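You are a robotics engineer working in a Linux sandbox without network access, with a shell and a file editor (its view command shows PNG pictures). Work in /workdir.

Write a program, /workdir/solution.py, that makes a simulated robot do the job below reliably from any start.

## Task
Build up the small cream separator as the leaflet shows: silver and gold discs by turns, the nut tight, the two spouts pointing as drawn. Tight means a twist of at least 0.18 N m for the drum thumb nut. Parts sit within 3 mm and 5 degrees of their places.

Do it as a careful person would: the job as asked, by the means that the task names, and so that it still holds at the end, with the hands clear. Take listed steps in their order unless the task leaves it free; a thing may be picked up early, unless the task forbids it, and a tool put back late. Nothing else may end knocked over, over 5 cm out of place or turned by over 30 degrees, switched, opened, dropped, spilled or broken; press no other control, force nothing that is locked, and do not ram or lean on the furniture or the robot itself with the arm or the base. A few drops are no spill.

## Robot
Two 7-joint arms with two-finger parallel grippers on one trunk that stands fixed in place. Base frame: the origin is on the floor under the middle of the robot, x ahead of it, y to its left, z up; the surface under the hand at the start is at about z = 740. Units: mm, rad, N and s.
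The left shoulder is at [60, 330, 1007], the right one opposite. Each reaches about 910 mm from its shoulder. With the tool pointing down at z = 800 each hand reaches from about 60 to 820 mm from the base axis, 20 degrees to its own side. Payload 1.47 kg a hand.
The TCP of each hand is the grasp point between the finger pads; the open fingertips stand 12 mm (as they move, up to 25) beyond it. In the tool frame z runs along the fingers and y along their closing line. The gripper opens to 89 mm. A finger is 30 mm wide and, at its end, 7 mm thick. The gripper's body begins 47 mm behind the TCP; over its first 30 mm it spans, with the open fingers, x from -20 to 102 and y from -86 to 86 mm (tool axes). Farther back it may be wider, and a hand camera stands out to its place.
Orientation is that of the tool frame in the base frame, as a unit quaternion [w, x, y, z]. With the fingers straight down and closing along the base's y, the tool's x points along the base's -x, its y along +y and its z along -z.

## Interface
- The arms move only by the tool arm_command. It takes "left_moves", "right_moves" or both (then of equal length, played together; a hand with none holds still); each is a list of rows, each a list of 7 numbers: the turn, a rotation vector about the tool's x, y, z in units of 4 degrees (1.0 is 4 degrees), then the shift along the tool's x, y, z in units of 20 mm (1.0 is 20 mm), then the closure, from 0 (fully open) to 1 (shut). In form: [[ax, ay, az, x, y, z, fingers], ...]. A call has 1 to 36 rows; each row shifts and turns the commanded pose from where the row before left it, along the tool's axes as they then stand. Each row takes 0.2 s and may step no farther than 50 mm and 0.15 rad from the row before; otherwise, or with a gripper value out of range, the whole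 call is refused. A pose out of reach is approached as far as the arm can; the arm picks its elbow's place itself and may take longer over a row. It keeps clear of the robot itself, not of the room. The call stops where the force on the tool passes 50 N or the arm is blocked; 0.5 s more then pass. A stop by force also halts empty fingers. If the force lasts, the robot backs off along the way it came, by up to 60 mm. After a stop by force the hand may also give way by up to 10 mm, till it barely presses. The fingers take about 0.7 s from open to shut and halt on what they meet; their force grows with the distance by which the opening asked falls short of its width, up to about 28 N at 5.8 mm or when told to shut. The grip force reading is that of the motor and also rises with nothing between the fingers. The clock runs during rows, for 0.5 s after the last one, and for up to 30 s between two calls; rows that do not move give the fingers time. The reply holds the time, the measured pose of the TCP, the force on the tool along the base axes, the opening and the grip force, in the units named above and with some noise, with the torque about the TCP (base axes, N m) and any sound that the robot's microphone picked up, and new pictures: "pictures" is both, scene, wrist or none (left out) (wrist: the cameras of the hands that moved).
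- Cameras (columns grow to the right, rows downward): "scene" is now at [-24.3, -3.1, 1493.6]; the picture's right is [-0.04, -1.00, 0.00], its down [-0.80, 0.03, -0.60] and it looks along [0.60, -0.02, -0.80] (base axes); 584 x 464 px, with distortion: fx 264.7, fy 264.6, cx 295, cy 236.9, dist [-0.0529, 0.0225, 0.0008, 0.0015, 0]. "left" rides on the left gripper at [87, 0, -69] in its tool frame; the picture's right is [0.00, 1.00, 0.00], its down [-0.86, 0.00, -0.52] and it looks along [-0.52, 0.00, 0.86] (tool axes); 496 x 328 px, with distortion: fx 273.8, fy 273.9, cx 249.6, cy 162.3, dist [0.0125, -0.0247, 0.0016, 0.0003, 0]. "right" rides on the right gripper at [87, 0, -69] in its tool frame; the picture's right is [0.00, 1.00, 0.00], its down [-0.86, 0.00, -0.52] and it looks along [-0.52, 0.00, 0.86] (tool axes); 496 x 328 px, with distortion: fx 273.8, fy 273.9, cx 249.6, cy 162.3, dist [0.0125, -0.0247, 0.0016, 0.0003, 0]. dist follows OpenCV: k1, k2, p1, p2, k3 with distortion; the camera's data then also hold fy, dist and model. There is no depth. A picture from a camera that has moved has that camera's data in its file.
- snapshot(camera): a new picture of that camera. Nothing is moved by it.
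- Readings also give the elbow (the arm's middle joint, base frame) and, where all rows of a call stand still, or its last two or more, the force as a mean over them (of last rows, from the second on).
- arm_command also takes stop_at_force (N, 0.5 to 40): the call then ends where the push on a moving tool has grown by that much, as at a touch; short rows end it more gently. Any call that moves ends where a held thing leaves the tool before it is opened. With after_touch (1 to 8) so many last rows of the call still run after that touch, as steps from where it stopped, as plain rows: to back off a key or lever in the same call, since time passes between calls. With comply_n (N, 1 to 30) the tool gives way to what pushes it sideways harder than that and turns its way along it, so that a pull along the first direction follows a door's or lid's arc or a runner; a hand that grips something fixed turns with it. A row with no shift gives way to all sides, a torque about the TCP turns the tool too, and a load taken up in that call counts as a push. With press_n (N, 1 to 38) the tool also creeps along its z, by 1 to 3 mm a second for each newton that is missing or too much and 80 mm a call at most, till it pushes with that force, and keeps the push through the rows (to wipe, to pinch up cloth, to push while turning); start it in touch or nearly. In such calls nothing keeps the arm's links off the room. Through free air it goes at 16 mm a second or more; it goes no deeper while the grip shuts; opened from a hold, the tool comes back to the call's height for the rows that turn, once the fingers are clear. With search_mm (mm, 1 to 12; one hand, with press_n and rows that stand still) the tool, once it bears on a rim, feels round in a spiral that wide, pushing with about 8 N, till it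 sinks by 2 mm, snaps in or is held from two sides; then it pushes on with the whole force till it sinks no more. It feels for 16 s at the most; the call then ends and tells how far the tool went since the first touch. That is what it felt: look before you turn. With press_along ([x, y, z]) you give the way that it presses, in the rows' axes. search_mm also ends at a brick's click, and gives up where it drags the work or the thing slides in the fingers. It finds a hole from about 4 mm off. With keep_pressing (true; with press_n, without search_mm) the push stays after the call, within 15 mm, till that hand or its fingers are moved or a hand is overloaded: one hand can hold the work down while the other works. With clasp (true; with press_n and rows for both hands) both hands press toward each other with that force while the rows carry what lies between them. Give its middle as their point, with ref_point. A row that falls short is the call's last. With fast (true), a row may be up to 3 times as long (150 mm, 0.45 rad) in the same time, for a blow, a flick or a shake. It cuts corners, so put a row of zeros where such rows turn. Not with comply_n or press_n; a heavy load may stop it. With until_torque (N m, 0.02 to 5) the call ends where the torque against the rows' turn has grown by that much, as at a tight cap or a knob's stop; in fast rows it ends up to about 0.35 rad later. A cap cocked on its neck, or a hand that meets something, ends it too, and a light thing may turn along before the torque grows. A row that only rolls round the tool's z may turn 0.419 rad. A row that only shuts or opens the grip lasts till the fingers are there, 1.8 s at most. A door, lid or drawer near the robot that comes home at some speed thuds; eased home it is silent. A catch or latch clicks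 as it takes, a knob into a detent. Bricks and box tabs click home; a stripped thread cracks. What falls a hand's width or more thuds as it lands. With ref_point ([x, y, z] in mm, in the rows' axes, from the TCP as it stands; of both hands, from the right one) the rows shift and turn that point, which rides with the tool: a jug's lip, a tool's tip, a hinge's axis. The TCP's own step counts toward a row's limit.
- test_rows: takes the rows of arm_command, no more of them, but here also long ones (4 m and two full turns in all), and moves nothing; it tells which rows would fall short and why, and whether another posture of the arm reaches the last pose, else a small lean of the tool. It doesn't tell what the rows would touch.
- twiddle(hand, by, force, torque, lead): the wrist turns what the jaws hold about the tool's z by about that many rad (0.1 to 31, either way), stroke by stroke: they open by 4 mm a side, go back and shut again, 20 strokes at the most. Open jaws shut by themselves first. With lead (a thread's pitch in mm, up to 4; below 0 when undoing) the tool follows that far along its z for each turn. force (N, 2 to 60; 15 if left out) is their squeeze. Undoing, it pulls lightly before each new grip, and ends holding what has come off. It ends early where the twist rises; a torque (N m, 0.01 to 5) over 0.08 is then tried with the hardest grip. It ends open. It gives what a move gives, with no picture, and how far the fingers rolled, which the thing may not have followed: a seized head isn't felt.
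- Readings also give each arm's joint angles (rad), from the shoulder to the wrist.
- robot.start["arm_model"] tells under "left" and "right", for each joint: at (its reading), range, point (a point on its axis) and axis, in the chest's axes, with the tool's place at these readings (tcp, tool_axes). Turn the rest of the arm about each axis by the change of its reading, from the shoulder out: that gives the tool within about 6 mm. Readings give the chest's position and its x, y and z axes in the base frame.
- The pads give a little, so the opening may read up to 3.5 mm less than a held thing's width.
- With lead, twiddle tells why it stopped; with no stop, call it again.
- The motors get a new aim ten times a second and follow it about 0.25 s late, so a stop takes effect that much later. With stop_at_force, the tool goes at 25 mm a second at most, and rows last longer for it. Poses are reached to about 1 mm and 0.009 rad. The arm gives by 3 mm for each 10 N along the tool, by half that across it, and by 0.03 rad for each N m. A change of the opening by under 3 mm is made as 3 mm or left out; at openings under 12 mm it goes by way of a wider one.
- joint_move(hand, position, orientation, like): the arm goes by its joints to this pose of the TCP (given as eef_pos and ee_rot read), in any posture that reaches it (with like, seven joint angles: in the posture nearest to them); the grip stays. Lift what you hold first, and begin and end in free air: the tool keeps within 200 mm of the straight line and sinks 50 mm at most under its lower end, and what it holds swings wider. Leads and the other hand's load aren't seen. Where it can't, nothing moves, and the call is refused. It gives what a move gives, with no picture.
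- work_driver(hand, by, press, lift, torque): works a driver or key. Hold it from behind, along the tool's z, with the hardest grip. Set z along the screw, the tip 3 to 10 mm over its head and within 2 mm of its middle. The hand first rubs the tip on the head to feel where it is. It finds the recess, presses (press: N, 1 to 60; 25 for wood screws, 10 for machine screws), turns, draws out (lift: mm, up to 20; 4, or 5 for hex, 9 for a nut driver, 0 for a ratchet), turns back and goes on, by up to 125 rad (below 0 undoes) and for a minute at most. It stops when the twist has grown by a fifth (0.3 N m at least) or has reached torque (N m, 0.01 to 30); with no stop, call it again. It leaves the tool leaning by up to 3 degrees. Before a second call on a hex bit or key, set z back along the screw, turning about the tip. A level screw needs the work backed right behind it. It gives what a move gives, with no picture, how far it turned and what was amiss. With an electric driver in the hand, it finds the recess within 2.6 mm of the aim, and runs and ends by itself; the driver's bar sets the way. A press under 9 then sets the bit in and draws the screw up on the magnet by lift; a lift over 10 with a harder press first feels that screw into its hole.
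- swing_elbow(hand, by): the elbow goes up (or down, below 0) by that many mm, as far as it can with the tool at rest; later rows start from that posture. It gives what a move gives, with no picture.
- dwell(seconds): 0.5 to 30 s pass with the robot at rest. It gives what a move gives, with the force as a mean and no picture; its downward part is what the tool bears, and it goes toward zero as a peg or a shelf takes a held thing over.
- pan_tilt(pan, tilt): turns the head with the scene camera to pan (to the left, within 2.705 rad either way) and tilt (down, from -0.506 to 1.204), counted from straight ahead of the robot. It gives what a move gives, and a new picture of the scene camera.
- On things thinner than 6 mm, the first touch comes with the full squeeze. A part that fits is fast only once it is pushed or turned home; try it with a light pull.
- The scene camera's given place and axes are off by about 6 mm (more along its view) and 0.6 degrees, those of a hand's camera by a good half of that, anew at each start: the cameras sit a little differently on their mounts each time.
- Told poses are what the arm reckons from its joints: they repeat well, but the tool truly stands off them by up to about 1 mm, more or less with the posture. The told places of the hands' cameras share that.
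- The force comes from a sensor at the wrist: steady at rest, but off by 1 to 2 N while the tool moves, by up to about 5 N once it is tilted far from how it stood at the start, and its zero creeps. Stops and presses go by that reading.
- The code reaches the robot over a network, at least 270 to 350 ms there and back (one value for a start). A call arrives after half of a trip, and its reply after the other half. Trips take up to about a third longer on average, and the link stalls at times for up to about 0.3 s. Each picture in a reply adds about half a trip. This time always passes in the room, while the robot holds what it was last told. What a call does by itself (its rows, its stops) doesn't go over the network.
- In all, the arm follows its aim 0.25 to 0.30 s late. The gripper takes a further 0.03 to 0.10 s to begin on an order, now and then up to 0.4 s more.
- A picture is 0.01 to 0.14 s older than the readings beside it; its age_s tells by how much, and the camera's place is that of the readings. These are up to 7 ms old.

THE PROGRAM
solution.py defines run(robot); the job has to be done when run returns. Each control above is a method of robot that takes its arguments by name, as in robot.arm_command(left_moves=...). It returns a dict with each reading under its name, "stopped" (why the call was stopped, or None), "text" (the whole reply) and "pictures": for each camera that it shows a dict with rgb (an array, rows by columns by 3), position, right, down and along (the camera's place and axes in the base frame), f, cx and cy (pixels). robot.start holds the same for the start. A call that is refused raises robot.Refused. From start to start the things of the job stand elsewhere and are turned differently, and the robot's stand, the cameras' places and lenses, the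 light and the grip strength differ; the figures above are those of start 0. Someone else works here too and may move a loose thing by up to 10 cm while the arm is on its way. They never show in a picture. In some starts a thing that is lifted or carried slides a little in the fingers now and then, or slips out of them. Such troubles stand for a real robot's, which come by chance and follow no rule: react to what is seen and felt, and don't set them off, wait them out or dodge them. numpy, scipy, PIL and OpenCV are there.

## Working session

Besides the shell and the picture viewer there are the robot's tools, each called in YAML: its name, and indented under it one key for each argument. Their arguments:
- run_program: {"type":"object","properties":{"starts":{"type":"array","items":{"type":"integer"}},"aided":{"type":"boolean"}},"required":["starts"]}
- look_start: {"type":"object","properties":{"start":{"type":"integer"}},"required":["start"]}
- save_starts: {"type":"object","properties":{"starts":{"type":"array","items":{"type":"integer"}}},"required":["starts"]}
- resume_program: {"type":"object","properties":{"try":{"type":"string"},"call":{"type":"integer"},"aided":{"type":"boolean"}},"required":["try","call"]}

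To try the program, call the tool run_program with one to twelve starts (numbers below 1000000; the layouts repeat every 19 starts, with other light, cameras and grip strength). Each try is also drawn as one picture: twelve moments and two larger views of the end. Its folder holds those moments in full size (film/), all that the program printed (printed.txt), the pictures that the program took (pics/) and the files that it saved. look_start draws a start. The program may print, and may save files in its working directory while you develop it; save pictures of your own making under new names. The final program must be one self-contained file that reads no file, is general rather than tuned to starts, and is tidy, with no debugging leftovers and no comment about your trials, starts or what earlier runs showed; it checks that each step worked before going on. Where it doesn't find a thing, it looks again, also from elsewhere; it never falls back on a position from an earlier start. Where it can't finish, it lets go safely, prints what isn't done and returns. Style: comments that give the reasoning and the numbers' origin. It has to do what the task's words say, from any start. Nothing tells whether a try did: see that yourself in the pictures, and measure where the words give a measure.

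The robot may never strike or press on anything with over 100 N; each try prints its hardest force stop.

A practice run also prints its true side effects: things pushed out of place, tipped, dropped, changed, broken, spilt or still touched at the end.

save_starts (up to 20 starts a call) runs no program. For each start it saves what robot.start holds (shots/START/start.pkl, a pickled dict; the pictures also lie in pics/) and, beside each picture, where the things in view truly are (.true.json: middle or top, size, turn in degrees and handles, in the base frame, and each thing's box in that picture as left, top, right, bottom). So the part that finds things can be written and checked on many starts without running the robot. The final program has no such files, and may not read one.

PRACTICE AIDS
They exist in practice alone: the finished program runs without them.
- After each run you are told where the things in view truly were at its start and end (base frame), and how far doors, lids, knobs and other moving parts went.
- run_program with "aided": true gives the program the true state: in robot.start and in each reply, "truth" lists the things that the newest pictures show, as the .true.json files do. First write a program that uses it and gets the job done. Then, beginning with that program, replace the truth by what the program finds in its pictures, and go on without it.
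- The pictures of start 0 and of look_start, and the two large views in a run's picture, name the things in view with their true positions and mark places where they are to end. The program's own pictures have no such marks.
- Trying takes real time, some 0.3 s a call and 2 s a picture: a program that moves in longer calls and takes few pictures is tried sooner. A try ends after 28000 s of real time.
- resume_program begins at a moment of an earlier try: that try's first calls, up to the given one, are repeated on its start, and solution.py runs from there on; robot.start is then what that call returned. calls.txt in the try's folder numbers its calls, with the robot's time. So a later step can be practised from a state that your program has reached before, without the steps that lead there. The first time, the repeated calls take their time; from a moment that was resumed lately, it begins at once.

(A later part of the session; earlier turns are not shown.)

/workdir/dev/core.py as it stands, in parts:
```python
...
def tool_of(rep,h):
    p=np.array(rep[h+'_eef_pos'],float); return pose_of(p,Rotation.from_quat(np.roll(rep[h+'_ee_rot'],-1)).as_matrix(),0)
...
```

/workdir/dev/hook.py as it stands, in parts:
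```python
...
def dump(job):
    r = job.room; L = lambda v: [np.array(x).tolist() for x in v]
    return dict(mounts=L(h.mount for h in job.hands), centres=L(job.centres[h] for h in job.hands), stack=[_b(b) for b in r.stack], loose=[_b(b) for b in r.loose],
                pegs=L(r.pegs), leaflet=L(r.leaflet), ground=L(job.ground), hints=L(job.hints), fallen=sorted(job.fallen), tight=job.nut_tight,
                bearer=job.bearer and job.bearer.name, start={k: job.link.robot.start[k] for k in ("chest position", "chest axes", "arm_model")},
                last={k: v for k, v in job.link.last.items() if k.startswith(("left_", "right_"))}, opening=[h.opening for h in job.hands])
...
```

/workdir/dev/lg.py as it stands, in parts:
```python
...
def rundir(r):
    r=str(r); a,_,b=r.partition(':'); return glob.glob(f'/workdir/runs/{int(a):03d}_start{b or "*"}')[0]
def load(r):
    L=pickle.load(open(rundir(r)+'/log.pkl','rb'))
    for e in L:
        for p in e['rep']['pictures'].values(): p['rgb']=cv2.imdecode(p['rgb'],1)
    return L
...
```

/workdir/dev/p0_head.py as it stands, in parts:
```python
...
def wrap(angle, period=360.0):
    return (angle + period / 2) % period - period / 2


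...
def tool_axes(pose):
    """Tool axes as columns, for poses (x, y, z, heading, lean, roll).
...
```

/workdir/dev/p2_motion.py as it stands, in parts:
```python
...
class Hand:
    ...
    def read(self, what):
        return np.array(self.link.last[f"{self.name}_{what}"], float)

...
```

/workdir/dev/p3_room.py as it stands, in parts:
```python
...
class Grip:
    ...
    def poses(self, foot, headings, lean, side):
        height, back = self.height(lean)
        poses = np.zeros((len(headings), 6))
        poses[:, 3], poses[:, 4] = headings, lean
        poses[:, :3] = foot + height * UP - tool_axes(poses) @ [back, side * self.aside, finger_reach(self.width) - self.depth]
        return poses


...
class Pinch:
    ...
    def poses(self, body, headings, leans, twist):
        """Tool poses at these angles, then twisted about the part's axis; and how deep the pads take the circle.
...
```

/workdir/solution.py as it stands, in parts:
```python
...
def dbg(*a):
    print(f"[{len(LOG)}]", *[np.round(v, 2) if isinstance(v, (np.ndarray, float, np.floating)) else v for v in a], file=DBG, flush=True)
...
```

```bash
cd /workdir/runs; for s in 20 27 30 24; do echo "=== $s"; grep -E "=====|touch|gap|stays|TROUBLE|INJECT|look " 026_start$s*/dbg.txt | awk '/=====/{h=$0} /look /{l=$0} /touch/{t=$0; print h; } /touch/{print "   ",l, t} /gap/{if(t)print "   ",$0; t=""} /stays/{print "    STAYS"} /TROUBLE/{print}' | sed -E 's/ +/ /g; s/\] \[.*\] [-0-9.]+$/]/' | tr '\n' ' ' | sed -E 's/\[[0-9]+\] =====/\n/g' | cut -c1-260 | head -22; done
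```

```text
=== 20
[35] TROUBLE the right hand stopped short (injected slip) [77] TROUBLE the left hand stopped short (injected slip) 
 gold right [ 499.64 -400.79 763.09 0. 0. 0. ]  [106] look gold [-0.01 0.08 -0.27] 1.0 0.97 [110] touch -4.21 -2.79 [-1.9 -0.2 5. ]  [111] gap 49.7 15.3 [-2.6 0.3 15.6]  STAYS 
 gold right [ 499.62 -400.71 763.09 7. 0. 0. ]  [114] look gold [ 1.85 -0.55 -0.31] 1.0 0.97 [118] touch -4.39 -2.89 [-0.6 0. 3.7]  [119] gap 51.6 15.9 [-3.4 0.3 13.8]  STAYS 
 gold right [ 501.47 -401.25 763.09 -16. 0. 0. ]  [122] look gold [ 0.61 -0.81 -0.32] 1.0 0.95 [126] touch -4.11 -2.69 [-2.4 0.2 4.7]  [127] gap 55.6 22.9 [-2. 0.2 9. ]  STAYS 
 gold right [ 502.08 -402.06 763.09 -9. 0. 0. ]  [131] look gold [-1.3 -0.15 -0.28] 1.0 0.96 [135] touch -3.91 -2.49 [-2.8 0. 4.7]  [136] gap 50.1 14.5 [-2.1 0. 13.5]  STAYS 
 gold right [ 500.78 -402.21 763.09 -2. 0. 0. ]  [139] look gold [ 1.17 -0.14 -0.32] 1.0 0.97 [143] touch -4.41 -2.99 [-2.5 0.2 4.8]  [144] gap 54.9 16.0 [0.1 0.4 6.9]  STAYS 
 gold right [ 501.94 -402.35 763.09 5. 0. 0. ]  [148] look gold [-0.03 -3.39 -0.27] 1.0 0.97 [152] touch -4.19 -2.69 [-2.2 0.1 4.5]  [153] gap 49.7 15.5 [-4. 0.4 15.5]  STAYS 
 gold right [ 501.91 -405.75 763.09 -18. 0. 0. ]  [156] look gold [ 2.65 -0.99 -0.34] 1.0 0.97 [160] touch -4.14 -2.79 [-2.2 0. 4.6]  [161] gap 55.6 20.5 [-2. -0.1 8.3]  STAYS 
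 gold right [ 504.56 -406.74 763.09 -11. 0. 0. ]  [165] look gold [-0.14 -0.45 -0.33] 1.0 0.98 [169] touch -4.21 -2.79 [-2.3 0.1 4.4]  [170] gap 55.6 20.7 [-2.4 1.5 8.6]  STAYS 
 gold right [ 504.42 -407.19 763.09 -4. 0. 0. ]  [174] look gold [ 0.33 -0.37 -0.31] 1.0 0.97 [178] touch -4.31 -2.89 [-2.5 0.2 4.6]  [179] gap 50.4 2.7 [ 0.7 -0.1 8.9]  STAYS 
 gold right [ 504.75 -407.56 763.09 3. 0. 0. ]  [182] look gold [ 1.76 -0.9 -0.26] 1.0 0.96 [186] touch -3.44 -2.69 [-2.1 -0.3 5.1]  [187] gap 54.9 16.2 [-2.1 0. 8.6] [190] TROUBLE the right hand stopped short (stopped in row 1 (right hand): the held thing lef
 gold right [ 501.72 -402.84 763.09 3. 0. 0. ]  [200] look gold [ 0. -0.08 -0.29] 1.0 0.96 [204] touch -4.24 -2.89 [-0.4 -0.1 4. ]  [205] gap 55.6 20.7 [-2. 1.8 8.4]  STAYS 
 gold right [ 501.73 -402.92 763.09 -20. 0. 0. ]  [209] look gold [-1.12 -1.21 -0.33] 1.0 0.96 [213] touch -4.21 -2.79 [-0.9 0.2 4. ]  [214] gap 54.3 16.1 [-2.3 0.5 9.3] [243] TROUBLE the right hand stopped short (injected slip) 
 gold right [588.17 40.76 763.09 40. 0. 0. ]  [256] look gold [ 0.82 -0.19 -0.24] 0.98 0.97 [260] touch -3.99 -2.49 [-0.7 -0.8 3. ]  [261] gap 50.1 14.1 [-1.6 -1.5 12. ]  STAYS 
 gold right [588.99 40.57 763.09 17. 0. 0. ]  [264] look gold [ 0.21 0.73 -0.28] 1.0 0.98 [268] touch -3.16 -2.49 [-2.2 -0.5 4.3]  [269] gap 54.9 18.7 [-0.1 0.6 6.7] [272] TROUBLE the right hand stopped short (stopped in row 14 (right hand): the held thing lef
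=== 27
[33] TROUBLE the right hand stopped short (stopped in row 10 (right hand): the held thing left the tool; the commanded pose is now the measured one) [51] TROUBLE the right hand stopped short (stopped in row 8 (right hand): the held thing left the tool; the com
 silver left [659.77 175.55 763.09 -60. 0. 0. ]  [193] look silver [-0.05 0.36 0.08] 0.93 0.8 [197] touch -4.61 -3.19 [-1.1 0.3 3.1]  [198] gap 54.9 19.9 [-0.7 -0.9 5.8]  STAYS 
 silver left [659.73 175.91 763.09 7. 0. 0. ]  [202] look silver [ 0.31 -0. -0.06] 0.91 0.85 [206] touch -4.46 -3.19 [-0.9 0.2 2.8]  [207] gap 51.2 3.2 [ 0.7 -0.4 7.9]  STAYS 
 silver left [660.04 175.91 763.09 -46. 0. 0. ]  [210] look silver [ 1.37 -1.07 0.05] 0.92 0.78 [214] touch -4.19 -2.69 [ 1. -0.5 2.2]  [215] gap 48.4 0.1 [-1.5 -1.8 14.7]  STAYS 
 silver left [661.41 174.84 763.09 21. 0. 0. ]  [218] look silver [ 2.28 0.13 -0.08] 0.91 0.9 [222] touch -4.61 -3.19 [-1.2 -0.2 3. ]  [223] gap 49.1 19.0 [-3.9 1.3 13.8]  STAYS 
 silver left [663.69 174.97 763.09 -62. 0. 0. ]  [226] look silver [ 1.39 -0.07 0.07] 0.97 0.81 [230] touch -4.44 -3.09 [-1. 0. 2.7]  [231] gap 55.2 19.8 [-1.8 0. 6.7]  STAYS 
 silver left [665.08 174.9 763.09 -55. 0. 0. ]  [235] look silver [1.4 0.05 0.09] 0.92 0.78 [239] touch -4.51 -3.09 [-0.9 0. 3. ]  [240] gap 55.6 20.7 [-1.1 0.1 5.8]  STAYS 
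 silver left [666.48 174.95 763.09 12. 0. 0. ]  [244] look silver [-0.92 0.37 -0.02] 0.92 0.85 [248] touch -4.51 -3.09 [-1.3 -0.1 3.1]  [249] gap 46.4 15.6 [-2.4 0.6 12.8]  STAYS 
 silver left [665.56 175.31 763.09 19. 0. 0. ]  [252] look silver [ 1.68 -1.23 -0.03] 0.92 0.92 [256] touch -4.64 -3.29 [-1.2 0.3 3.1]  [257] gap 46.8 13.4 [-0.1 0.7 11. ]  STAYS 
 silver left [667.24 174.09 763.09 26. 0. 0. ]  [260] look silver [ 0.95 -0.67 -0.04] 0.89 0.91 [264] touch -4.39 -2.89 [ 0.5 -0.1 2.3]  [265] gap 42.4 3.9 [-1.1 0.2 3.8]  STAYS 
 silver left [668.19 173.42 763.09 -57. 0. 0. ]  [268] look silver [ 2.63 -0.76 0.06] 0.93 0.8 [272] touch -4.51 -3.09 [-0.8 0. 3.2]  [273] gap 46.0 14.4 [-1.6 -0.7 13.5]  STAYS 
 silver left [670.82 172.66 763.09 10. 0. 0. ]  [276] look silver [ 3.62 0.09 -0.05] 0.9 0.92 [280] touch -4.69 -3.19 [-1.2 0. 3. ]  [281] gap 54.9 5.7 [-0.2 0. 6. ]  STAYS 
 silver left [674.44 172.75 763.09 -43. 0. 0. ]  [285] look silver [-0.49 0.58 0.1 ] 0.9 0.78 [289] touch -4.69 -3.19 [-1. 0.2 3.2]  [290] gap 51.2 4.3 [ 0.6 -0.5 8.3]  STAYS [292] TROUBLE the silver disc does not come to stand where a hand can take it 
 silver left [673.95 173.32 763.09 24. 0. 0. ]  [298] look silver [ 1.72 0.56 -0. ] 0.87 0.9 [302] touch -4.41 -2.99 [-0.5 0. 2.7]  [303] gap 48.0 15.7 [-2.8 0.9 13.2]  STAYS 
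 silver left [675.66 173.88 763.09 -59. 0. 0. ]  [306] look silver [ 3.83 -1.49 0.09] 0.93 0.8 [310] touch -4.61 -3.19 [-1. -0.1 2.7]  [311] gap 48.4 11.1 [ 0.4 -1. 10.2]  STAYS 
 silver left [679.49 172.39 763.09 -52. 0. 0. ]  [314] look silver [0.26 0.33 0.07] 0.88 0.79 [318] touch -4.54 -3.19 [-0.7 0.1 2.7]  [319] gap 49.7 4.2 [-0.4 -0.5 8.9]  STAYS 
 silver left [679.75 172.72 763.09 -45. 0. 0. ]  [322] look silver [ 1.39 -0.2 0.06] 0.93 0.78 [326] touch -4.54 -3.19 [-1. -0.2 2.7]  [327] gap 47.2 15.4 [-1.9 -0.6 12.1]  STAYS 
 silver left [681.14 172.52 763.09 22. 0. 0. ]  [330] look silver [ 1.13 0.24 -0.02] 0.91 0.91 [334] touch -4.61 -3.19 [-1.3 -0.2 2.9]  [335] gap 52.4 8.2 [-0.4 -0.9 8.2]  STAYS 
 silver left [682.28 172.76 763.09 -61. 0. 0. ]  [338] look silver [ 2.01 -0.97 0.12] 0.94 0.81 [342] touch -4.71 -3.29 [-1. -0.3 2.6]  [343] gap 54.3 20.2 [-0.4 -1.4 5.6]  STAYS 
 silver left [684.29 171.79 763.09 -54. 0. 0. ]  [347] look silver [1.47 1.1 0.08] 0.93 0.82 [351] touch -4.59 -3.09 [-0.9 0.1 3.1]  [352] gap 47.6 13.4 [-1.9 -0.9 11.7]  STAYS 
 silver left [685.76 172.89 763.09 -47. 0. 0. ]  [355] look silver [ 1.21 -0.74 0.07] 0.93 0.78 [359] touch -4.51 -3.09 [-0.9 -0.5 2.5]  [360] gap 48.4 0.3 [ 0.3 -0.7 -0.2]  STAYS 
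 silver left [686.96 172.16 763.09 -40. 0. 0. ]  [363] look silver [2.8 0.28 0.02] 0.94 0.81 [367] touch -4.44 -3.09 [-0.8 0. 2.9]  [368] gap 49.1 2.3 [-0.3 -0.5 1.5]  STAYS 
=== 30
[22] TROUBLE the left hand stopped short (out of reach) [47] TROUBLE the left hand stopped short (out of reach) [152] TROUBLE the left hand stopped short (injected slip) 
 silver right [408.48 103.2 763.09 90. 0. 0. ]  [163] look silver [ 1.01 0.14 -0.07] 0.97 0.92 [167] touch -4.14 -2.79 [-0.8 -1.2 3.7]  [168] gap 55.5 27.5 [-1.5 -1.3 7.4]  STAYS 
 silver right [409.48 103.34 763.09 97. 0. 0. ]  [172] look silver [-0.01 -2.48 0.03] 0.97 0.91 [176] touch -4.21 -2.79 [-0.2 0.2 3.1]  [177] gap 49.2 14.3 [-0.8 -0.8 12.6]  STAYS 
 silver right [409.48 100.86 763.09 74. 0. 0. ]  [181] look silver [ 2.09 2.25 -0.11] 0.96 0.92 [185] touch -4.24 -2.89 [-1.2 -1.3 3.6]  [186] gap 50.3 15.5 [-1.5 -1.9 11.7]  STAYS 
 silver right [411.57 103.12 763.09 81. 0. 0. ]  [190] look silver [ 0.64 1.06 -0.07] 0.98 0.92 [194] touch -3.79 -2.29 [-0.6 -1.8 3.7]  [195] gap 55.5 27.1 [-0.8 -0.9 6.8]  STAYS 
 silver right [412.21 104.17 763.09 88. 0. 0. ]  [199] look silver [-0.46 -1.69 -0.06] 0.98 0.92 [203] touch -4.21 -2.79 [-0.6 -1.8 3.9]  [204] gap 55.5 27.5 [-1.2 -1.2 7.5]  STAYS 
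 silver right [411.75 102.49 763.09 95. 0. 0. ]  [208] look silver [ 0. 0.08 -0.11] 0.98 0.95 [212] touch -4.31 -2.89 [-0.1 -1.5 3.3]  [213] gap 55.1 27.2 [-1.1 -1.3 7. ]  STAYS 
 silver right [411.75 102.57 763.09 72. 0. 0. ]  [218] look silver [ 0.95 0.14 -0.1 ] 0.98 0.94 [222] touch -4.11 -2.69 [-0.6 -1.6 3.5]  [223] gap 54.8 26.1 [ 0. -1. 6.8] [248] TROUBLE the drum hood is not where it was [300] TROUBLE the right hand stopped shor
=== 24
[34] TROUBLE the right hand stopped short (injected slip) [89] TROUBLE the right hand stopped short (injected slip) 
 silver right [649.25 -46.87 763.09 30. 0. 0. ]  [128] look silver [0.69 0.16 0.11] 0.96 0.89 [132] touch -4.11 -2.69 [1.8 0.1 3.8]  [133] gap 54.3 16.6 [1.2 0.7 6.7] [136] TROUBLE the right hand stopped short (injected slip) [151] TROUBLE the fingers met some
 silver right [648.05 -46.54 763.09 30. 0. 0. ]  [173] look silver [ 0.99 -0.04 0.09] 0.97 0.84 [177] touch -4.01 -2.59 [1.8 0.1 3. ]  [178] gap 54.3 16.4 [0.4 1. 5.9] [181] TROUBLE the right hand stopped short (stopped in row 13 (right hand): the held thing l
 hood right [ 448.58 -217.86 775.55 -3.88 0. 0. ]  [246] look hood [-0.78 -1.98 0.62] 0.99 1.0 [261] TEXT arm_command ['the right tool went since the first touch: [-2.3, -3.2, -4.5]'] [267] TROUBLE the drum hood does not sit right [317] TROUBLE the drum hood w
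 milk right [ 406.55 -324.03 788.76 -0.11 0. 0. ]  [426] look milk [-0.22 0.67 -0.05] 0.93 1.0 [439] TEXT arm_command ['the right tool went since the first touch: [1.8, -0.3, -5.8]', 'stopped in row 3 (right hand): it sank and bears again, or is held from two 
 milk right [ 406.55 -324.03 788.76 -0.11 0. 0. ]  [426] look milk [-0.22 0.67 -0.05] 0.93 1.0 [445] TEXT arm_command ['the right tool went since the first touch: [0.1, -2.6, -6.4]', 'stopped in row 3 (right hand): it sank and bears again, or is held from two 
 milk right [ 407.67 -325.4 788.76 -0.36 0. 0. ]  [473] look milk [ 0.14 0.51 -0. ] 0.91 1.0 [486] TEXT arm_command ['the right tool went since the first touch: [2.1, 2.8, -10.1]', 'stopped in row 3 (right hand): it sank and bears again, or is held from two si
 milk right [ 407.67 -325.4 788.76 -0.36 0. 0. ]  [473] look milk [ 0.14 0.51 -0. ] 0.91 1.0 [492] TEXT arm_command ['the right tool went since the first touch: [-1.4, -2.4, -5.7]', 'stopped in row 3 (right hand): it sank and bears again, or is held from two s
 milk right [ 408.34 -326.29 788.76 -0.53 0. 0. ]  [516] look milk [-0.26 0.14 -0.02] 0.92 1.0 [529] TEXT arm_command ['the right tool went since the first touch: [0.8, -2.1, -14.6]', 'stopped in row 3 (right hand): it sank and bears again, or is held from two
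 milk right [ 408.34 -326.29 788.76 -0.53 0. 0. ]  [516] look milk [-0.26 0.14 -0.02] 0.92 1.0 [535] TEXT arm_command ['the right tool went since the first touch: [-0.1, -3.4, -17.6]', 'stopped in row 3 (right hand): it sank and bears again, or is held from tw
 milk right [ 408.9 -326.23 788.76 -0.53 0. 0. ]  [559] look milk [-0.03 -0.09 0.05] 0.89 1.0 [572] TEXT arm_command ['the right tool went since the first touch: [1.6, -4.1, -9.1]', 'stopped in row 3 (right hand): it sank and bears again, or is held from two s
 milk right [ 408.9 -326.23 788.76 -0.53 0. 0. ]  [559] look milk [-0.03 -0.09 0.05] 0.89 1.0 [578] TEXT arm_command ['the right tool went since the first touch: [0.7, -3.6, -17.5]', 'stopped in row 3 (right hand): it sank and bears again, or is held from two 
 milk right [ 407.94 -328.34 788.76 -0.85 0. 0. ]  [602] look milk [-0.19 -0.01 -0.09] 0.92 1.0 [615] TEXT arm_command ['the right tool went since the first touch: [-0.3, -5.0, -20.6]', 'stopped in row 3 (right hand): it sank and bears again, or is held from t
 milk right [ 407.94 -328.34 788.76 -0.85 0. 0. ]  [602] look milk [-0.19 -0.01 -0.09] 0.92 1.0 [621] TEXT arm_command ['the right tool went since the first touch: [2.0, -5.1, -9.6]', 'stopped in row 3 (right hand): it sank and bears again, or is held from two
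```

```bash
cd /workdir/runs; for s in 021_start19 025_start19; do echo "=== $s"; grep -E "=====|touch|gap|stays|TROUBLE|INJECT|look " $s*/dbg.txt | awk '/=====/{h=$0} /look /{l=$0} /touch/{t=$0; print h; } /touch/{print "   ",l, t} /gap/{if(t)print "   ",$0; t=""} /stays/{print "    STAYS"} /TROUBLE/{print}' | sed -E 's/ +/ /g; s/\] \[.*\] [-0-9.]+$/]/' | tr '\n' ' ' | sed -E 's/\[[0-9]+\] =====/\n/g' | cut -c1-260 | head -22; done; cat ../dev/x1.txt; cat ../dev/lg.py; cat ../dev/tt.py
```

```text
=== 021_start19

 silver left [398.48 80.8 763.09 -60. 0. 0. ]  [31] look silver [ 0.46 0.17 -0.04] 0.99 0.94 [35] touch -4.44 -3.09 [-1.6 1. 4.9]  [36] gap 55.5 21.7 [-1.7 0. 9.1]  STAYS 
 silver left [398.94 80.97 763.09 -53. 0. 0. ]  [40] look silver [ 0.41 -0.43 -0.14] 0.99 0.95 [44] touch -4.11 -2.69 [-1.4 1.5 5.3]  [45] gap 54.3 16.1 [-1.3 0. 8.7] 
 gold left [660.65 322.71 763.09 7. 0. 0. ]  [56] look gold [-0.22 -0.2 -0.21] 1.0 0.96 [60] touch -4.19 -2.69 [-1.7 -0.7 3.6]  [61] gap 55.5 23.5 [ 0.6 -0.6 5.4]  STAYS 
 gold left [660.43 322.51 763.09 14. 0. 0. ]  [65] look gold [ 0.26 1.57 -0.13] 1.0 0.93 [69] touch -4.46 -2.89 [-1.4 0.2 4.2]  [70] gap 55.5 21.1 [-0.4 -0.2 7. ]  STAYS 
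 gold left [660.69 324.08 763.09 21. 0. 0. ]  [74] look gold [ 0. 1.16 -0.17] 1.0 0.96 [78] touch -4.19 -2.69 [-1.3 -0.3 3.5]  [79] gap 54.0 17.8 [-1.5 -0.4 6.3] 
=== 025_start19

 silver left [616.29 248.38 763.09 30. 0. 0. ]  [48] look silver [-0.11 -0.05 -0.13] 0.99 0.98 [52] touch -4.41 -2.99 [-1.7 -0.5 4.1]  [53] gap 55.5 21.1 [-1.7 -0.1 7.3]  STAYS 
 silver left [616.18 248.32 763.09 -53. 0. 0. ]  [57] look silver [-0.13 0.82 -0.05] 0.99 0.96 [61] touch -3.91 -2.49 [-1.8 -0.5 3.8]  [62] gap 55.5 20.5 [-1.7 -0.2 7.3]  STAYS 
 silver left [616.05 249.14 763.09 -46. 0. 0. ]  [66] look silver [ 0.8 0.37 -0.08] 1.0 0.96 [70] touch -4.21 -2.79 [-1.9 -0.4 3.8]  [71] gap 55.2 21.1 [-1.8 -0.4 7. ]  STAYS 
 silver left [616.85 249.51 763.09 -39. 0. 0. ]  [75] look silver [ 1.05 0.94 -0.03] 1.0 0.95 [79] touch -4.51 -3.09 [-1.7 0.1 4.1]  [80] gap 54.0 15.9 [-1.2 -0.2 7.2] 
 gold left [390.11 71.32 763.09 -39. 0. 0. ]  [109] look gold [ 0.21 0.11 -0.08] 1.0 0.9 [113] touch -4.54 -3.19 [-1.9 1.6 5.8]  [114] gap 54.9 16.2 [-0.9 0.4 9.9] 
def _dev(robot):
    job = restore(robot, STATE); body = [b for b in job.room.loose if b.kind == "gold" and b.foot[2] < 745][0]
    hand = job.hands[0]; TAG[0] = "x"
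    def truth():
        t = [t for t in job.link.last["truth"] if t["name"] == "cone disc"]
        return min(t, key=lambda t: np.linalg.norm(np.array(t["centre"])[:2] - body.foot[:2]))
    hand.opening = 64
    job.go(hand, raised(FLAT_GRIP.poses(body.foot, np.array([0.0]), 0, 0)[0], 25))
    for extra, ask in product((0, 2, 4.5), (53.5, 52, 50)):
        for turn in (0, 8, 15, 23):
            t = truth(); body.foot[:2] = t["centre"][:2]
            body.foot[:2] = locate(hand.view(), body, grid(4, 1), (2, 2, 0.05, FIXED, FIXED, 0.3)).foot[:2]
            heading = wrap(t["yaw"] + turn, 30)
            pose = FLAT_GRIP.poses(body.foot, np.array([heading]), 0, 0)[0]
            hand.move(raised(pose, 25), raised(pose, 3), step=6, settle=3)
            hand.move(raised(pose, -5), step=1, stop_at_force=4)
            z = hand.pose()[2] - pose[2]
            if extra: hand.move(raised(hand.aim, -extra), step=1)
            f0 = hand.read("wrist_force")[2]; hand.set_opening(ask)
            gap, ff, f1, z1 = hand.gap(), hand.read("finger_force"), hand.read("wrist_force")[2], hand.pose()[2] - pose[2]
            a = hand.move(raised(pose, 6), step=1.5)
            b = a and hand.move(raised(pose, 12), raised(pose, 12) + [-50, 0, 0, 0, 0, 0], raised(pose, 12), step=25, pictures="wrist")
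            t2 = truth() if b else None
            dbg("extra", extra, "ask", ask, "turn", turn, "z", z, z1, "F", f0, f1, "gap", gap, ff, "->", a, b, hand.gap(), t2 and (t2["foot_top_z"][0], t2["tilt"]))
            hand.move(raised(pose, 1), step=4)
            hand.opening = 64
            hand.move(hand.aim, hand.aim, hand.aim, raised(pose, 25), step=10, settle=2, pictures="wrist")
import os; os.environ['OMP_NUM_THREADS']='1'; os.environ['OPENBLAS_NUM_THREADS']='1'
import pickle,glob,json,numpy as np,cv2
from PIL import Image
np.set_printoptions(precision=2,suppress=True,linewidth=200)
def rundir(r):
    r=str(r); a,_,b=r.partition(':'); return glob.glob(f'/workdir/runs/{int(a):03d}_start{b or "*"}')[0]
def load(r):
    L=pickle.load(open(rundir(r)+'/log.pkl','rb'))
    for e in L:
        for p in e['rep']['pictures'].values(): p['rgb']=cv2.imdecode(p['rgb'],1)
    return L
def sheet(ims,out,cols,labels=None):
    H=max(i.shape[0] for i in ims);W=max(i.shape[1] for i in ims)
    ims=[np.ascontiguousarray(np.pad(i,((0,H-i.shape[0]),(0,W-i.shape[1]),(0,0)))) for i in ims]
    for i,l in zip(ims,labels or []): cv2.putText(i,str(l),(3,15),0,.5,(255,0,255),2)
    while len(ims)%cols: ims.append(ims[0]*0)
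    Image.fromarray(np.vstack([np.hstack(ims[i:i+cols]) for i in range(0,len(ims),cols)])).save(out)
if __name__=='__main__':
    import sys
    # lg.py run sel scale cols [crop]
    L=load(sys.argv[1]); sel=sys.argv[2].split(','); sc=float(sys.argv[3]); cols=int(sys.argv[4])
    rng=[range(int(s.split('-')[0]),int(s.split('-')[1])+1) for s in sel if '-' in s]
    crop=[int(v) for v in sys.argv[5].split(',')] if len(sys.argv)>5 else None
    ims=[];lab=[]
    for e in L:
        if e['tag'] in sel or str(e['n']) in sel or any(e['n'] in r for r in rng):
            for c,p in e['rep']['pictures'].items():
                im=p['rgb']
                if crop: im=im[crop[1]:crop[3],crop[0]:crop[2]]
                ims.append(cv2.resize(im,None,fx=sc,fy=sc,interpolation=cv2.INTER_CUBIC if sc>=1 else cv2.INTER_AREA)); lab.append(f"{e['n']} {e['tag']}")
    sheet(ims,'/workdir/tmp/a.png',cols,lab)
# tt.py RUN:start a b names...  : truth changes between calls
from lg import *
import sys
L=load(sys.argv[1]); a,b=int(sys.argv[2]),int(sys.argv[3]); last={}
for e in L[a-1:b]:
    o=[]
    for t in e['rep'].get('truth',[]):
        if any(n==t['name'].split()[-1] for n in sys.argv[4:]):
            v=(np.round(t['centre'],1).tolist(),t['tilt'])
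            k=t['name'] if t['name']!='cone disc' else (t['name'],round(t['centre'][0]/20),round(t['centre'][1]/20),round(t['centre'][2]/3))
            if last.get(k)!=v: o.append(f"{t['name']} {v[0]} t{v[1]}"); last[k]=v
    if o: print(e['n'],e['tag'],'; '.join(o))
```

```bash
cd /workdir/dev; grep -l "extra" ../runs/0*/dbg.txt; for f in $(grep -l "extra" ../runs/0*/dbg.txt | tail -1); do grep extra $f | sed -E 's/np.float64//g' | cut -c1-150; done; cat > fl.py <<'E'
from rz2 import *
import re
for run in sys.argv[1:]:
    L=load(run); D=open(rundir(run)+'/dbg.txt').read()
    for m in re.finditer(r'\[(\d+)\] touch',D):
        n=int(m[1]); e=L[n-1]; h='right' if 'right_moves' in e['args'] else 'left'
        stays='stays down' in D[m.end():].split('=====')[0]
        p=tool_of(e['rep'],h); A=tool_axes(p); r0=L[n-3]['rep']
        def ft(r): return np.array(r[h+'_wrist_force'])-r0[h+'_wrist_force'], (np.array(r[h+'_torque'])-r0[h+'_torque'])@A
        F,T=ft(e['rep']); F2,T2=ft(L[n]['rep'])
        t=[t for t in e['rep'].get('truth',[]) if t['name'] in('cone disc',)]
        t=min(t,key=lambda t:np.linalg.norm(np.array(t['centre'])[:2]-p[:2])) if t else None
        print(run,n,'roll %.2f lean %.2f F %.1f'%(p[5],p[4],F[2]),'T',T[:2],'F2 %.1f'%F2[2],T2[:2],'gap',L[n]['rep'][h+'_finger_gap'],'rel %.0f'%wrap(p[3]-t['yaw'],30) if t else '',((np.array(t['centre'])-p[:3])@A)[:2].round(1) if t else '','-' if stays else 'UP')
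E
python3 fl.py 21:19 25:19 26:20 26:24 26:27 26:30 | cut -c1-140 | head -60
```

```text
../runs/020_start19/dbg.txt
[5] extra 0 ask 53.5 turn 0 z -1.69 0.11 F 0.4 3.2 gap 55.5 17.9 -> False False 53.7 None
[12] extra 0 ask 53.5 turn 8 z 3.81 4.31 F 2.3 3.0 gap 54.0 0.2 -> True True 54.0 (740.0, 0)
[19] extra 0 ask 53.5 turn 15 z 3.01 3.11 F 1.5 2.3 gap 54.0 0.0 -> True True 54.0 (740.0, 0)
[25] extra 0 ask 53.5 turn 23 z -1.89 5.51 F 0.5 7.6 gap 47.7 9.2 -> False False 54.3 None
[32] extra 0 ask 52 turn 0 z 4.01 4.61 F 1.8 1.8 gap 52.5 0.0 -> True True 52.5 (740.0, 0)
[39] extra 0 ask 52 turn 8 z 4.21 4.81 F 3.2 2.9 gap 52.5 0.1 -> True True 52.5 (740.0, 0)
[46] extra 0 ask 52 turn 15 z -1.69 0.51 F 0.6 2.8 gap 54.0 18.0 -> True True 54.0 (750.0, 0)
[52] extra 0 ask 52 turn 23 z -1.79 3.41 F 0.1 7.6 gap 50.4 6.0 -> False False 51.6 None
[59] extra 0 ask 50 turn 0 z 3.91 4.31 F 2.5 3.2 gap 49.5 0.3 -> True True 49.5 (740.0, 0)
[66] extra 0 ask 50 turn 8 z -1.59 4.01 F 1.1 -0.2 gap 50.7 0.0 -> True True 50.7 (740.0, 0)
[73] extra 0 ask 50 turn 15 z -1.89 0.31 F 0.4 2.8 gap 54.0 18.4 -> True True 54.0 (751.0, 0)
[80] extra 0 ask 50 turn 23 z -1.89 3.61 F 0.6 1.4 gap 50.4 1.0 -> True True 49.5 (740.0, 0)
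[88] extra 2 ask 53.5 turn 0 z 3.81 3.91 F 4.0 4.3 gap 53.1 0.0 -> True True 53.1 (740.0, 0)
[96] extra 2 ask 53.5 turn 8 z -1.89 0.31 F 2.6 7.5 gap 54.9 18.0 -> True True 54.9 (750.0, 0)
[103] extra 2 ask 53.5 turn 15 z -1.79 0.41 F 3.5 5.9 gap 54.0 26.7 -> False False 54.0 None
[110] extra 2 ask 53.5 turn 23 z -1.89 0.11 F 3.7 6.1 gap 55.2 18.1 -> False False 53.7 None
[118] extra 2 ask 52 turn 0 z 3.71 3.41 F 3.9 4.8 gap 51.9 0.3 -> True True 51.9 (740.0, 0)
[126] extra 2 ask 52 turn 8 z -1.69 0.31 F 2.6 7.2 gap 54.9 16.4 -> True True 54.9 (750.0, 0)
[134] extra 2 ask 52 turn 15 z -1.69 0.21 F 2.9 6.1 gap 54.0 15.8 -> True True 54.0 (750.0, 0)
[141] extra 2 ask 52 turn 23 z -1.79 0.21 F 2.9 6.6 gap 55.2 17.0 -> False False 51.9 None
[148] extra 2 ask 50 turn 0 z -1.79 0.01 F 3.7 6.2 gap 56.1 15.9 -> False False 50.7 None
[155] extra 2 ask 50 turn 8 z -1.99 0.71 F 3.9 7.4 gap 53.7 17.5 -> False False 50.1 None
[163] extra 2 ask 50 turn 15 z -1.69 0.41 F 3.7 6.9 gap 54.0 18.3 -> True True 54.0 (750.0, 0)
[170] extra 2 ask 50 turn 23 z -1.99 6.71 F 2.9 11.4 gap 45.3 5.6 -> False False 54.0 None
[177] extra 4.5 ask 53.5 turn 0 z -1.89 -0.09 F 7.3 9.1 gap 55.5 17.5 -> False False 53.1 None
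[184] extra 4.5 ask 53.5 turn 8 z -1.59 0.11 F 6.5 9.4 gap 54.9 18.4 -> False False 53.7 None
[191] extra 4.5 ask 53.5 turn 15 z -1.79 0.11 F 6.2 11.2 gap 54.0 27.2 -> False False 54.0 None
[198] extra 4.5 ask 53.5 turn 23 z -1.79 0.01 F 7.1 8.6 gap 55.2 16.8 -> False False 54.9 None
[205] extra 4.5 ask 52 turn 0 z -1.99 0.11 F 7.3 8.9 gap 55.5 17.8 -> False False 52.5 None
[212] extra 4.5 ask 52 turn 8 z -1.79 0.91 F 7.1 9.5 gap 54.0 18.2 -> False False 51.9 None
[220] extra 4.5 ask 52 turn 15 z -1.79 0.21 F 7.4 11.4 gap 54.0 16.3 -> True True 54.0 (749.0, 1)
[227] extra 4.5 ask 52 turn 23 z -1.69 0.21 F 7.2 9.0 gap 55.2 16.5 -> False False 51.9 None
[234] extra 4.5 ask 50 turn 0 z -1.99 0.01 F 7.2 8.4 gap 56.1 18.4 -> False False 50.4 None
[242] extra 4.5 ask 50 turn 8 z -1.69 3.81 F 7.1 18.0 gap 49.5 23.0 -> True True 54.0 (749.0, 0)
[250] extra 4.5 ask 50 turn 15 z -1.69 0.31 F 7.4 10.9 gap 54.0 16.2 -> True True 54.0 (750.0, 0)
[257] extra 4.5 ask 50 turn 23 z -1.89 0.21 F 6.5 10.4 gap 55.2 15.9 -> False False 50.4 None
21:19 35 roll -0.16 lean -0.04 F 4.6 T [0.02 0.04] F2 8.8 [-0.11 -0.1 ] gap 55.5 rel 5 [ 1.4 -0.7] -
21:19 44 roll 0.00 lean -0.00 F 5.5 T [-0.09 -0.04] F2 8.9 [ 0.04 -0.17] gap 54.3 rel 13 [0.6 1.2] UP
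21:19 60 roll 0.00 lean -0.00 F 3.8 T [ 0.06 -0.01] F2 5.6 [0.05 0.02] gap 55.5 rel -2 [0.  0.8] -
21:19 69 roll -0.01 lean 0.11 F 4.4 T [-0.09 -0.1 ] F2 7.2 [-0.08 -0.09] gap 55.5 rel 5 [-0.1 -0.1] -
21:19 78 roll -0.02 lean 0.11 F 3.6 T [ 0.05 -0.07] F2 6.4 [0.02 0.01] gap 54.0 rel 14 [0.1 0.3] UP
25:19 52 roll 0.00 lean -0.00 F 4.1 T [0.11 0.01] F2 7.3 [ 0.12 -0.07] gap 55.5 rel -5 [0.3 0.3] -
25:19 61 roll 0.00 lean -0.00 F 3.8 T [ 0.07 -0.04] F2 7.3 [-0.07 -0.08] gap 55.5 rel 0 [0.6 1.6] -
25:19 70 roll 0.00 lean -0.00 F 3.9 T [ 0.04 -0.1 ] F2 7.1 [-0.06 -0.14] gap 55.2 rel 7 [0.9 0.9] -
25:19 79 roll 0.00 lean -0.00 F 3.8 T [-0.05 -0.03] F2 6.9 [-0.09 -0.14] gap 54.0 rel -14 [0.8 1.4] UP
25:19 113 roll 0.11 lean -0.04 F 5.7 T [-0.13  0.02] F2 9.8 [-0.07 -0.19] gap 54.9 rel -10 [1.4 0.7] UP
26:20 110 roll 0.00 lean 0.11 F 4.4 T [ 0.05 -0.09] F2 15.0 [ 0.03 -0.09] gap 49.7 rel -8 [-1.3 -0.3] -
26:20 118 roll 0.00 lean -0.00 F 3.6 T [0.01 0.02] F2 13.7 [ 0.09 -0.08] gap 51.6 rel -4 [-0.9 -0.4] -
26:20 126 roll 0.00 lean -0.00 F 4.6 T [-0.03 -0.05] F2 8.9 [ 0.06 -0.08] gap 55.6 rel 2 [-0.6 -1. ] -
26:20 135 roll 0.00 lean -0.00 F 4.2 T [ 0.04 -0.01] F2 13.0 [-0.04 -0.05] gap 50.1 rel 9 [-1.2  0.3] -
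26:20 143 roll 0.00 lean -0.00 F 4.4 T [-0.04 -0.04] F2 6.5 [-0.09 -0.15] gap 54.9 rel -11 [-0.4 -0.4] -
26:20 152 roll 0.00 lean -0.00 F 4.2 T [ 0.04 -0.08] F2 15.2 [ 0.08 -0.13] gap 49.7 rel -8 [-0.9 -0.4] -
26:20 160 roll -0.11 lean 0.02 F 4.3 T [ 0.06 -0.01] F2 8.0 [ 0.01 -0.06] gap 55.6 rel -6 [-1.8 -0.4] -
26:20 169 roll 0.00 lean -0.00 F 4.4 T [0.06 0.04] F2 8.6 [ 0.06 -0.11] gap 55.6 rel 1 [-1.8 -0.6] -
26:20 178 roll -0.00 lean -0.11 F 4.6 T [0.   0.07] F2 8.9 [-0.   -0.03] gap 50.4 rel 8 [-1.3 -0.7] -
26:20 186 roll -0.00 lean 0.11 F 5.0 T [ 0.07 -0.07] F2 8.5 [ 0.02 -0.03] gap 54.9 rel -9 [ 0.3 -1.1] UP
26:20 204 roll -0.01 lean 0.23 F 3.3 T [ 0.03 -0.06] F2 7.7 [ 0.04 -0.12] gap 55.6 rel 4 [-1.7 -1.5] -
26:20 213 roll 0.02 lean 0.11 F 3.7 T [-0.   -0.01] F2 9.0 [-0.03 -0.15] gap 54.3 rel 12 [-2.4 -0.7] UP
26:20 260 roll 0.00 lean -0.00 F 2.8 T [0.01 0.08] F2 11.8 [0.06 0.  ] gap 50.1 rel 1 [0.7 0.4] -
26:20 268 roll 0.00 lean -0.00 F 4.1 T [-0.01 -0.  ] F2 6.5 [-0.04 -0.04] gap 54.9 rel 8 [-0.5 -1.4] UP
26:24 132 roll 0.00 lean -0.00 F 3.3 T [-0.02 -0.01] F2 6.2 [-0.04 -0.06] gap 54.3 rel -13 [-0.6  2. ] UP
26:24 177 roll -0.06 lean 0.22 F 2.4 T [ 0.09 -0.13] F2 5.3 [-0.08 -0.09] gap 54.3 rel 11 [-1.  1.] UP
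26:27 197 roll 0.00 lean -0.00 F 3.7 T [-0.03  0.01] F2 6.4 [-0.08 -0.08] gap 54.9 rel 10 [0.  2.9] -
26:27 206 roll 0.11 lean 0.01 F 3.0 T [-0.07 -0.06] F2 8.1 [-0.01 -0.03] gap 51.2 rel -8 [-0.5  0.2] -
26:27 214 roll 0.04 lean 0.11 F 2.6 T [-0.09 -0.02] F2 15.1 [0.58 0.26] gap 48.4 rel -6 [0.8 1.3] -
26:27 222 roll 0.04 lean -0.23 F 3.4 T [0.01 0.04] F2 14.2 [ 0.09 -0.06] gap 49.1 rel -6 [0.4 1.8] -
26:27 230 roll 0.00 lean -0.00 F 3.2 T [-0.02 -0.01] F2 7.2 [ 0.11 -0.06] gap 55.2 rel -4 [1.3 0.8] -
26:27 239 roll -0.10 lean 0.05 F 3.6 T [-0.02 -0.03] F2 6.4 [-0.03 -0.06] gap 55.6 rel 1 [-0.3  0.9] -
26:27 248 roll 0.00 lean -0.00 F 3.5 T [ 0.06 -0.02] F2 13.2 [-0.01  0.03] gap 46.4 rel 7 [-0.7 -0.2] -
26:27 256 roll 0.13 lean -0.09 F 3.5 T [-0.05  0.05] F2 11.4 [ 0.04 -0.04] gap 46.8 rel -8 [-0.2  1.3] -
26:27 264 roll 0.00 lean -0.00 F 2.7 T [ 0.02 -0.01] F2 4.2 [ 0.05 -0.05] gap 42.4 rel -7 [0.4 0.5] -
26:27 272 roll 0.05 lean 0.10 F 3.6 T [-0.05 -0.08] F2 13.9 [-0.06 -0.04] gap 46.0 rel -7 [-0.2  1.3] -
26:27 280 roll 0.00 lean -0.00 F 3.6 T [ 0.04 -0.  ] F2 6.6 [ 0.03 -0.05] gap 54.9 rel -8 [-0.1  0.7] -
26:27 289 roll 0.00 lean -0.00 F 3.7 T [-0.05 -0.02] F2 8.8 [ 0.02 -0.04] gap 51.2 rel -8 [0.2 0.6] -
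26:27 302 roll -0.02 lean 0.11 F 3.5 T [ 0.05 -0.08] F2 14.0 [ 0.06 -0.11] gap 48.0 rel -6 [-2.2  0.2] -
26:27 310 roll 0.00 lean -0.00 F 3.6 T [-0.   -0.01] F2 11.1 [ 0.03 -0.02] gap 48.4 rel -7 [0.5 0.7] -
26:27 318 roll -0.10 lean 0.05 F 3.5 T [ 0.02 -0.01] F2 9.7 [-0.04 -0.02] gap 49.7 rel -7 [0.7 0.3] -
26:27 326 roll -0.11 lean 0.04 F 3.5 T [ 0.01 -0.02] F2 12.9 [-0.04 -0.05] gap 47.2 rel -2 [0.7 0.3] -
26:27 334 roll 0.02 lean -0.11 F 3.4 T [-0.01  0.05] F2 8.7 [-0.03  0.01] gap 52.4 rel 4 [-0.6  1.2] -
26:27 342 roll -0.10 lean 0.06 F 3.4 T [ 0.02 -0.01] F2 6.4 [-0.07 -0.04] gap 54.3 rel 13 [0.4 0.8] -
26:27 351 roll 0.00 lean -0.00 F 3.6 T [-0.09 -0.01] F2 12.2 [-0.07 -0.04] gap 47.6 rel -8 [0.4 1.4] -
26:27 359 roll 0.00 lean -0.00 F 3.0 T [ 0.03 -0.  ] F2 0.3 [ 0.01 -0.  ] gap 48.4 rel -8 [-0.1  0.2] -
26:27 367 roll -0.04 lean -0.11 F 3.4 T [-0.07 -0.03] F2 2.0 [ 0.03 -0.05] gap 49.1 rel -8 [-0.2  1.4] -
26:27 375 roll 0.00 lean -0.00 F 3.5 T [ 0.02 -0.02] F2 5.9 [ 0.05 -0.05] gap 55.6 rel -4 [-0.8  0.6] -
26:27 384 roll -0.05 lean -0.10 F 3.3 T [-0.08 -0.01] F2 6.4 [-0.02 -0.08] gap 55.6 rel 2 [0.1 1.6] -
26:27 393 roll 0.10 lean -0.05 F 3.1 T [-0.16  0.01] F2 2.0 [-0.03  0.  ] gap 48.8 rel 9 [-0.2  1.5] -
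26:27 406 roll 0.00 lean -0.00 F 3.4 T [-0.01 -0.03] F2 8.2 [ 0.   -0.01] gap 50.8 rel -8 [0.6 1.5] -
26:27 414 roll 0.14 lean -0.09 F 3.3 T [-0.06 -0.01] F2 10.2 [ 0.07 -0.02] gap 50.4 rel -4 [-0.5 -0.2] -
26:27 422 roll 0.00 lean -0.00 F 2.7 T [-0.06  0.01] F2 9.3 [-0.05 -0.05] gap 50.1 rel 2 [1. 1.] -
26:27 430 roll -0.05 lean -0.10 F 3.5 T [-0.03  0.03] F2 6.0 [-0.1  -0.05] gap 54.9 rel 10 [0.4 0.4] -
26:27 439 roll 0.00 lean -0.00 F 3.5 T [ 0.   -0.04] F2 10.1 [ 0.04 -0.03] gap 47.6 rel -8 [-0.3  1. ] -
26:27 447 roll 0.00 lean -0.00 F 3.2 T [-0.08 -0.04] F2 8.3 [ 0.02 -0.01] gap 50.8 rel -8 [1.6 0.8] -
26:27 455 roll 0.00 lean -0.00 F 2.8 T [-0.02  0.03] F2 13.3 [ 0.02 -0.05] gap 49.1 rel -7 [0.9 1.2] -
26:27 463 roll 0.00 lean -0.00 F 3.1 T [-0.03  0.03] F2 6.9 [ 0.01 -0.02] gap 55.2 rel -5 [0.6 0.6] -
26:27 472 roll -0.04 lean -0.11 F 3.3 T [-0.04  0.01] F2 13.9 [-0.14 -0.12] gap 47.2 rel -1 [0.2 1.5] -
26:27 480 roll -0.04 lean -0.11 F 3.5 T [-0.04  0.01] F2 13.8 [-0.11 -0.15] gap 47.2 rel 6 [0.3 1.2] -
```

```bash
cd /workdir/dev; cat core.py | head -40; cat > bd.py <<'E'
from core import *
import glob,pickle,os
from kin import Arm
R=[]
for d in sorted(glob.glob('/workdir/runs/01[0-4]_*')+glob.glob('/workdir/runs/026_*')):
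    if not os.path.exists(d+'/log.pkl'): continue
    L=pickle.load(open(d+'/log.pkl','rb'))
    for e in L:
        if e['call']!='arm_command': continue
        h='right' if 'right_moves' in e['args'] else 'left'; r=e['rep']
        ax=Rotation.from_quat(np.roll(r[h+'_ee_rot'],-1)).as_matrix()
        why=0 if 'out of reach' not in r['text'] else 1 if 'other arm' in r['text'] else 2 if "robot's body" in r['text'] else 3
        R.append((os.path.basename(d),e['n'],e['tag'],h,np.array(r[h+'_eef_pos']),ax,np.array(r[h+'_joint angles']),np.array(r[h+'_elbow']),why))
pickle.dump(R,open('/workdir/tmp/poses.pkl','wb')); print(len(R))
E
python3 bd.py
```

```text
from lg import *
for f in sorted(glob.glob('/workdir/dev/p[0-9]_*.py')): exec(compile(open(f).read(),f,'exec'))
def tool_of(rep,h):
    p=np.array(rep[h+'_eef_pos'],float); return pose_of(p,Rotation.from_quat(np.roll(rep[h+'_ee_rot'],-1)).as_matrix(),0)
def views(L,tag=None,mounts={}):
    out=[]; last={}
    for e in L:
        last={**last,**e['rep']}
        for c,p in e['rep']['pictures'].items():
            if tag is None or e['tag']==tag:
                v=View(p) if c=='scene' else View(p,mounts.get(c,np.zeros(6)),tool_of(last,c),last[c+'_finger_gap'])
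                v.cam=c; v.n=e['n']; out.append(v)
    return out
def truth(s):
    seen={}
    for c in ['scene','left','right']:
        for t in json.load(open(f'/workdir/shots/{s%19}/pics/000_{c}.true.json'))['things']: seen[(t['name'],tuple(t['centre']))]=t
    return list(seen.values())
STAND={0:(550,0),1:(500,-100),2:(600,-150),3:(650,-100),4:(550,-150),5:(600,-150),6:(550,-150),7:(600,-100),9:(650,-100),10:(500,-100),11:(450,-50),12:(550,-100),13:(500,-100),14:(650,-150),15:(550,0),16:(550,0),17:(550,-50),18:(600,-100)}
SURV=[1,3,4,5,6,7,9,10,11,13,16,18]
def overlay(v,bodies,sc=3,half=None,centre=None,blockers=(),color=(0,255,255)):
    im=cv2.resize(v.rgb.clip(0,255).astype(np.uint8),None,fx=sc,fy=sc,interpolation=cv2.INTER_CUBIC)
    for b in bodies:
        pts,_,_,_=visible_outline(v,b,blockers)
        for p in (v.project(b.world(pts))+.5)*sc-.5:
            cv2.circle(im,tuple(int(x) for x in np.round(p)),0 if sc<3 else 1,color,-1)
    if half:
        c=v.project((bodies[0].at(bodies[0].shape.height*.8) if centre is None else centre)[None])[0]*sc
        im=cv2.getRectSubPix(im,(int(2*half*sc),int(2*half*sc)),tuple(float(x) for x in np.round(c)))
    return im
TNAMES={'drum base':'base','cone disc':'silver','top disc':'top','drum hood':'hood','milk spout':'milk','cream spout':'cream','float chamber':'chamber','float':'float','milk tank':'tank','drum thumb nut':'nut'}
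def true_bodies(s):
    out=[]
    for t in truth(s):
        if t['name'] in TNAMES:
            k=TNAMES[t['name']]; f=np.r_[t['centre'][:2],t['foot_top_z'][0]]
            if k in('milk','cream'): f=f-33*toward(t['yaw'])
            out.append(Body(k,f,yaw=t['yaw']))
    if STAND.get(s%19): out.append(Body('stand',[*STAND[s%19],740],yaw=0))
    return out
11064
```

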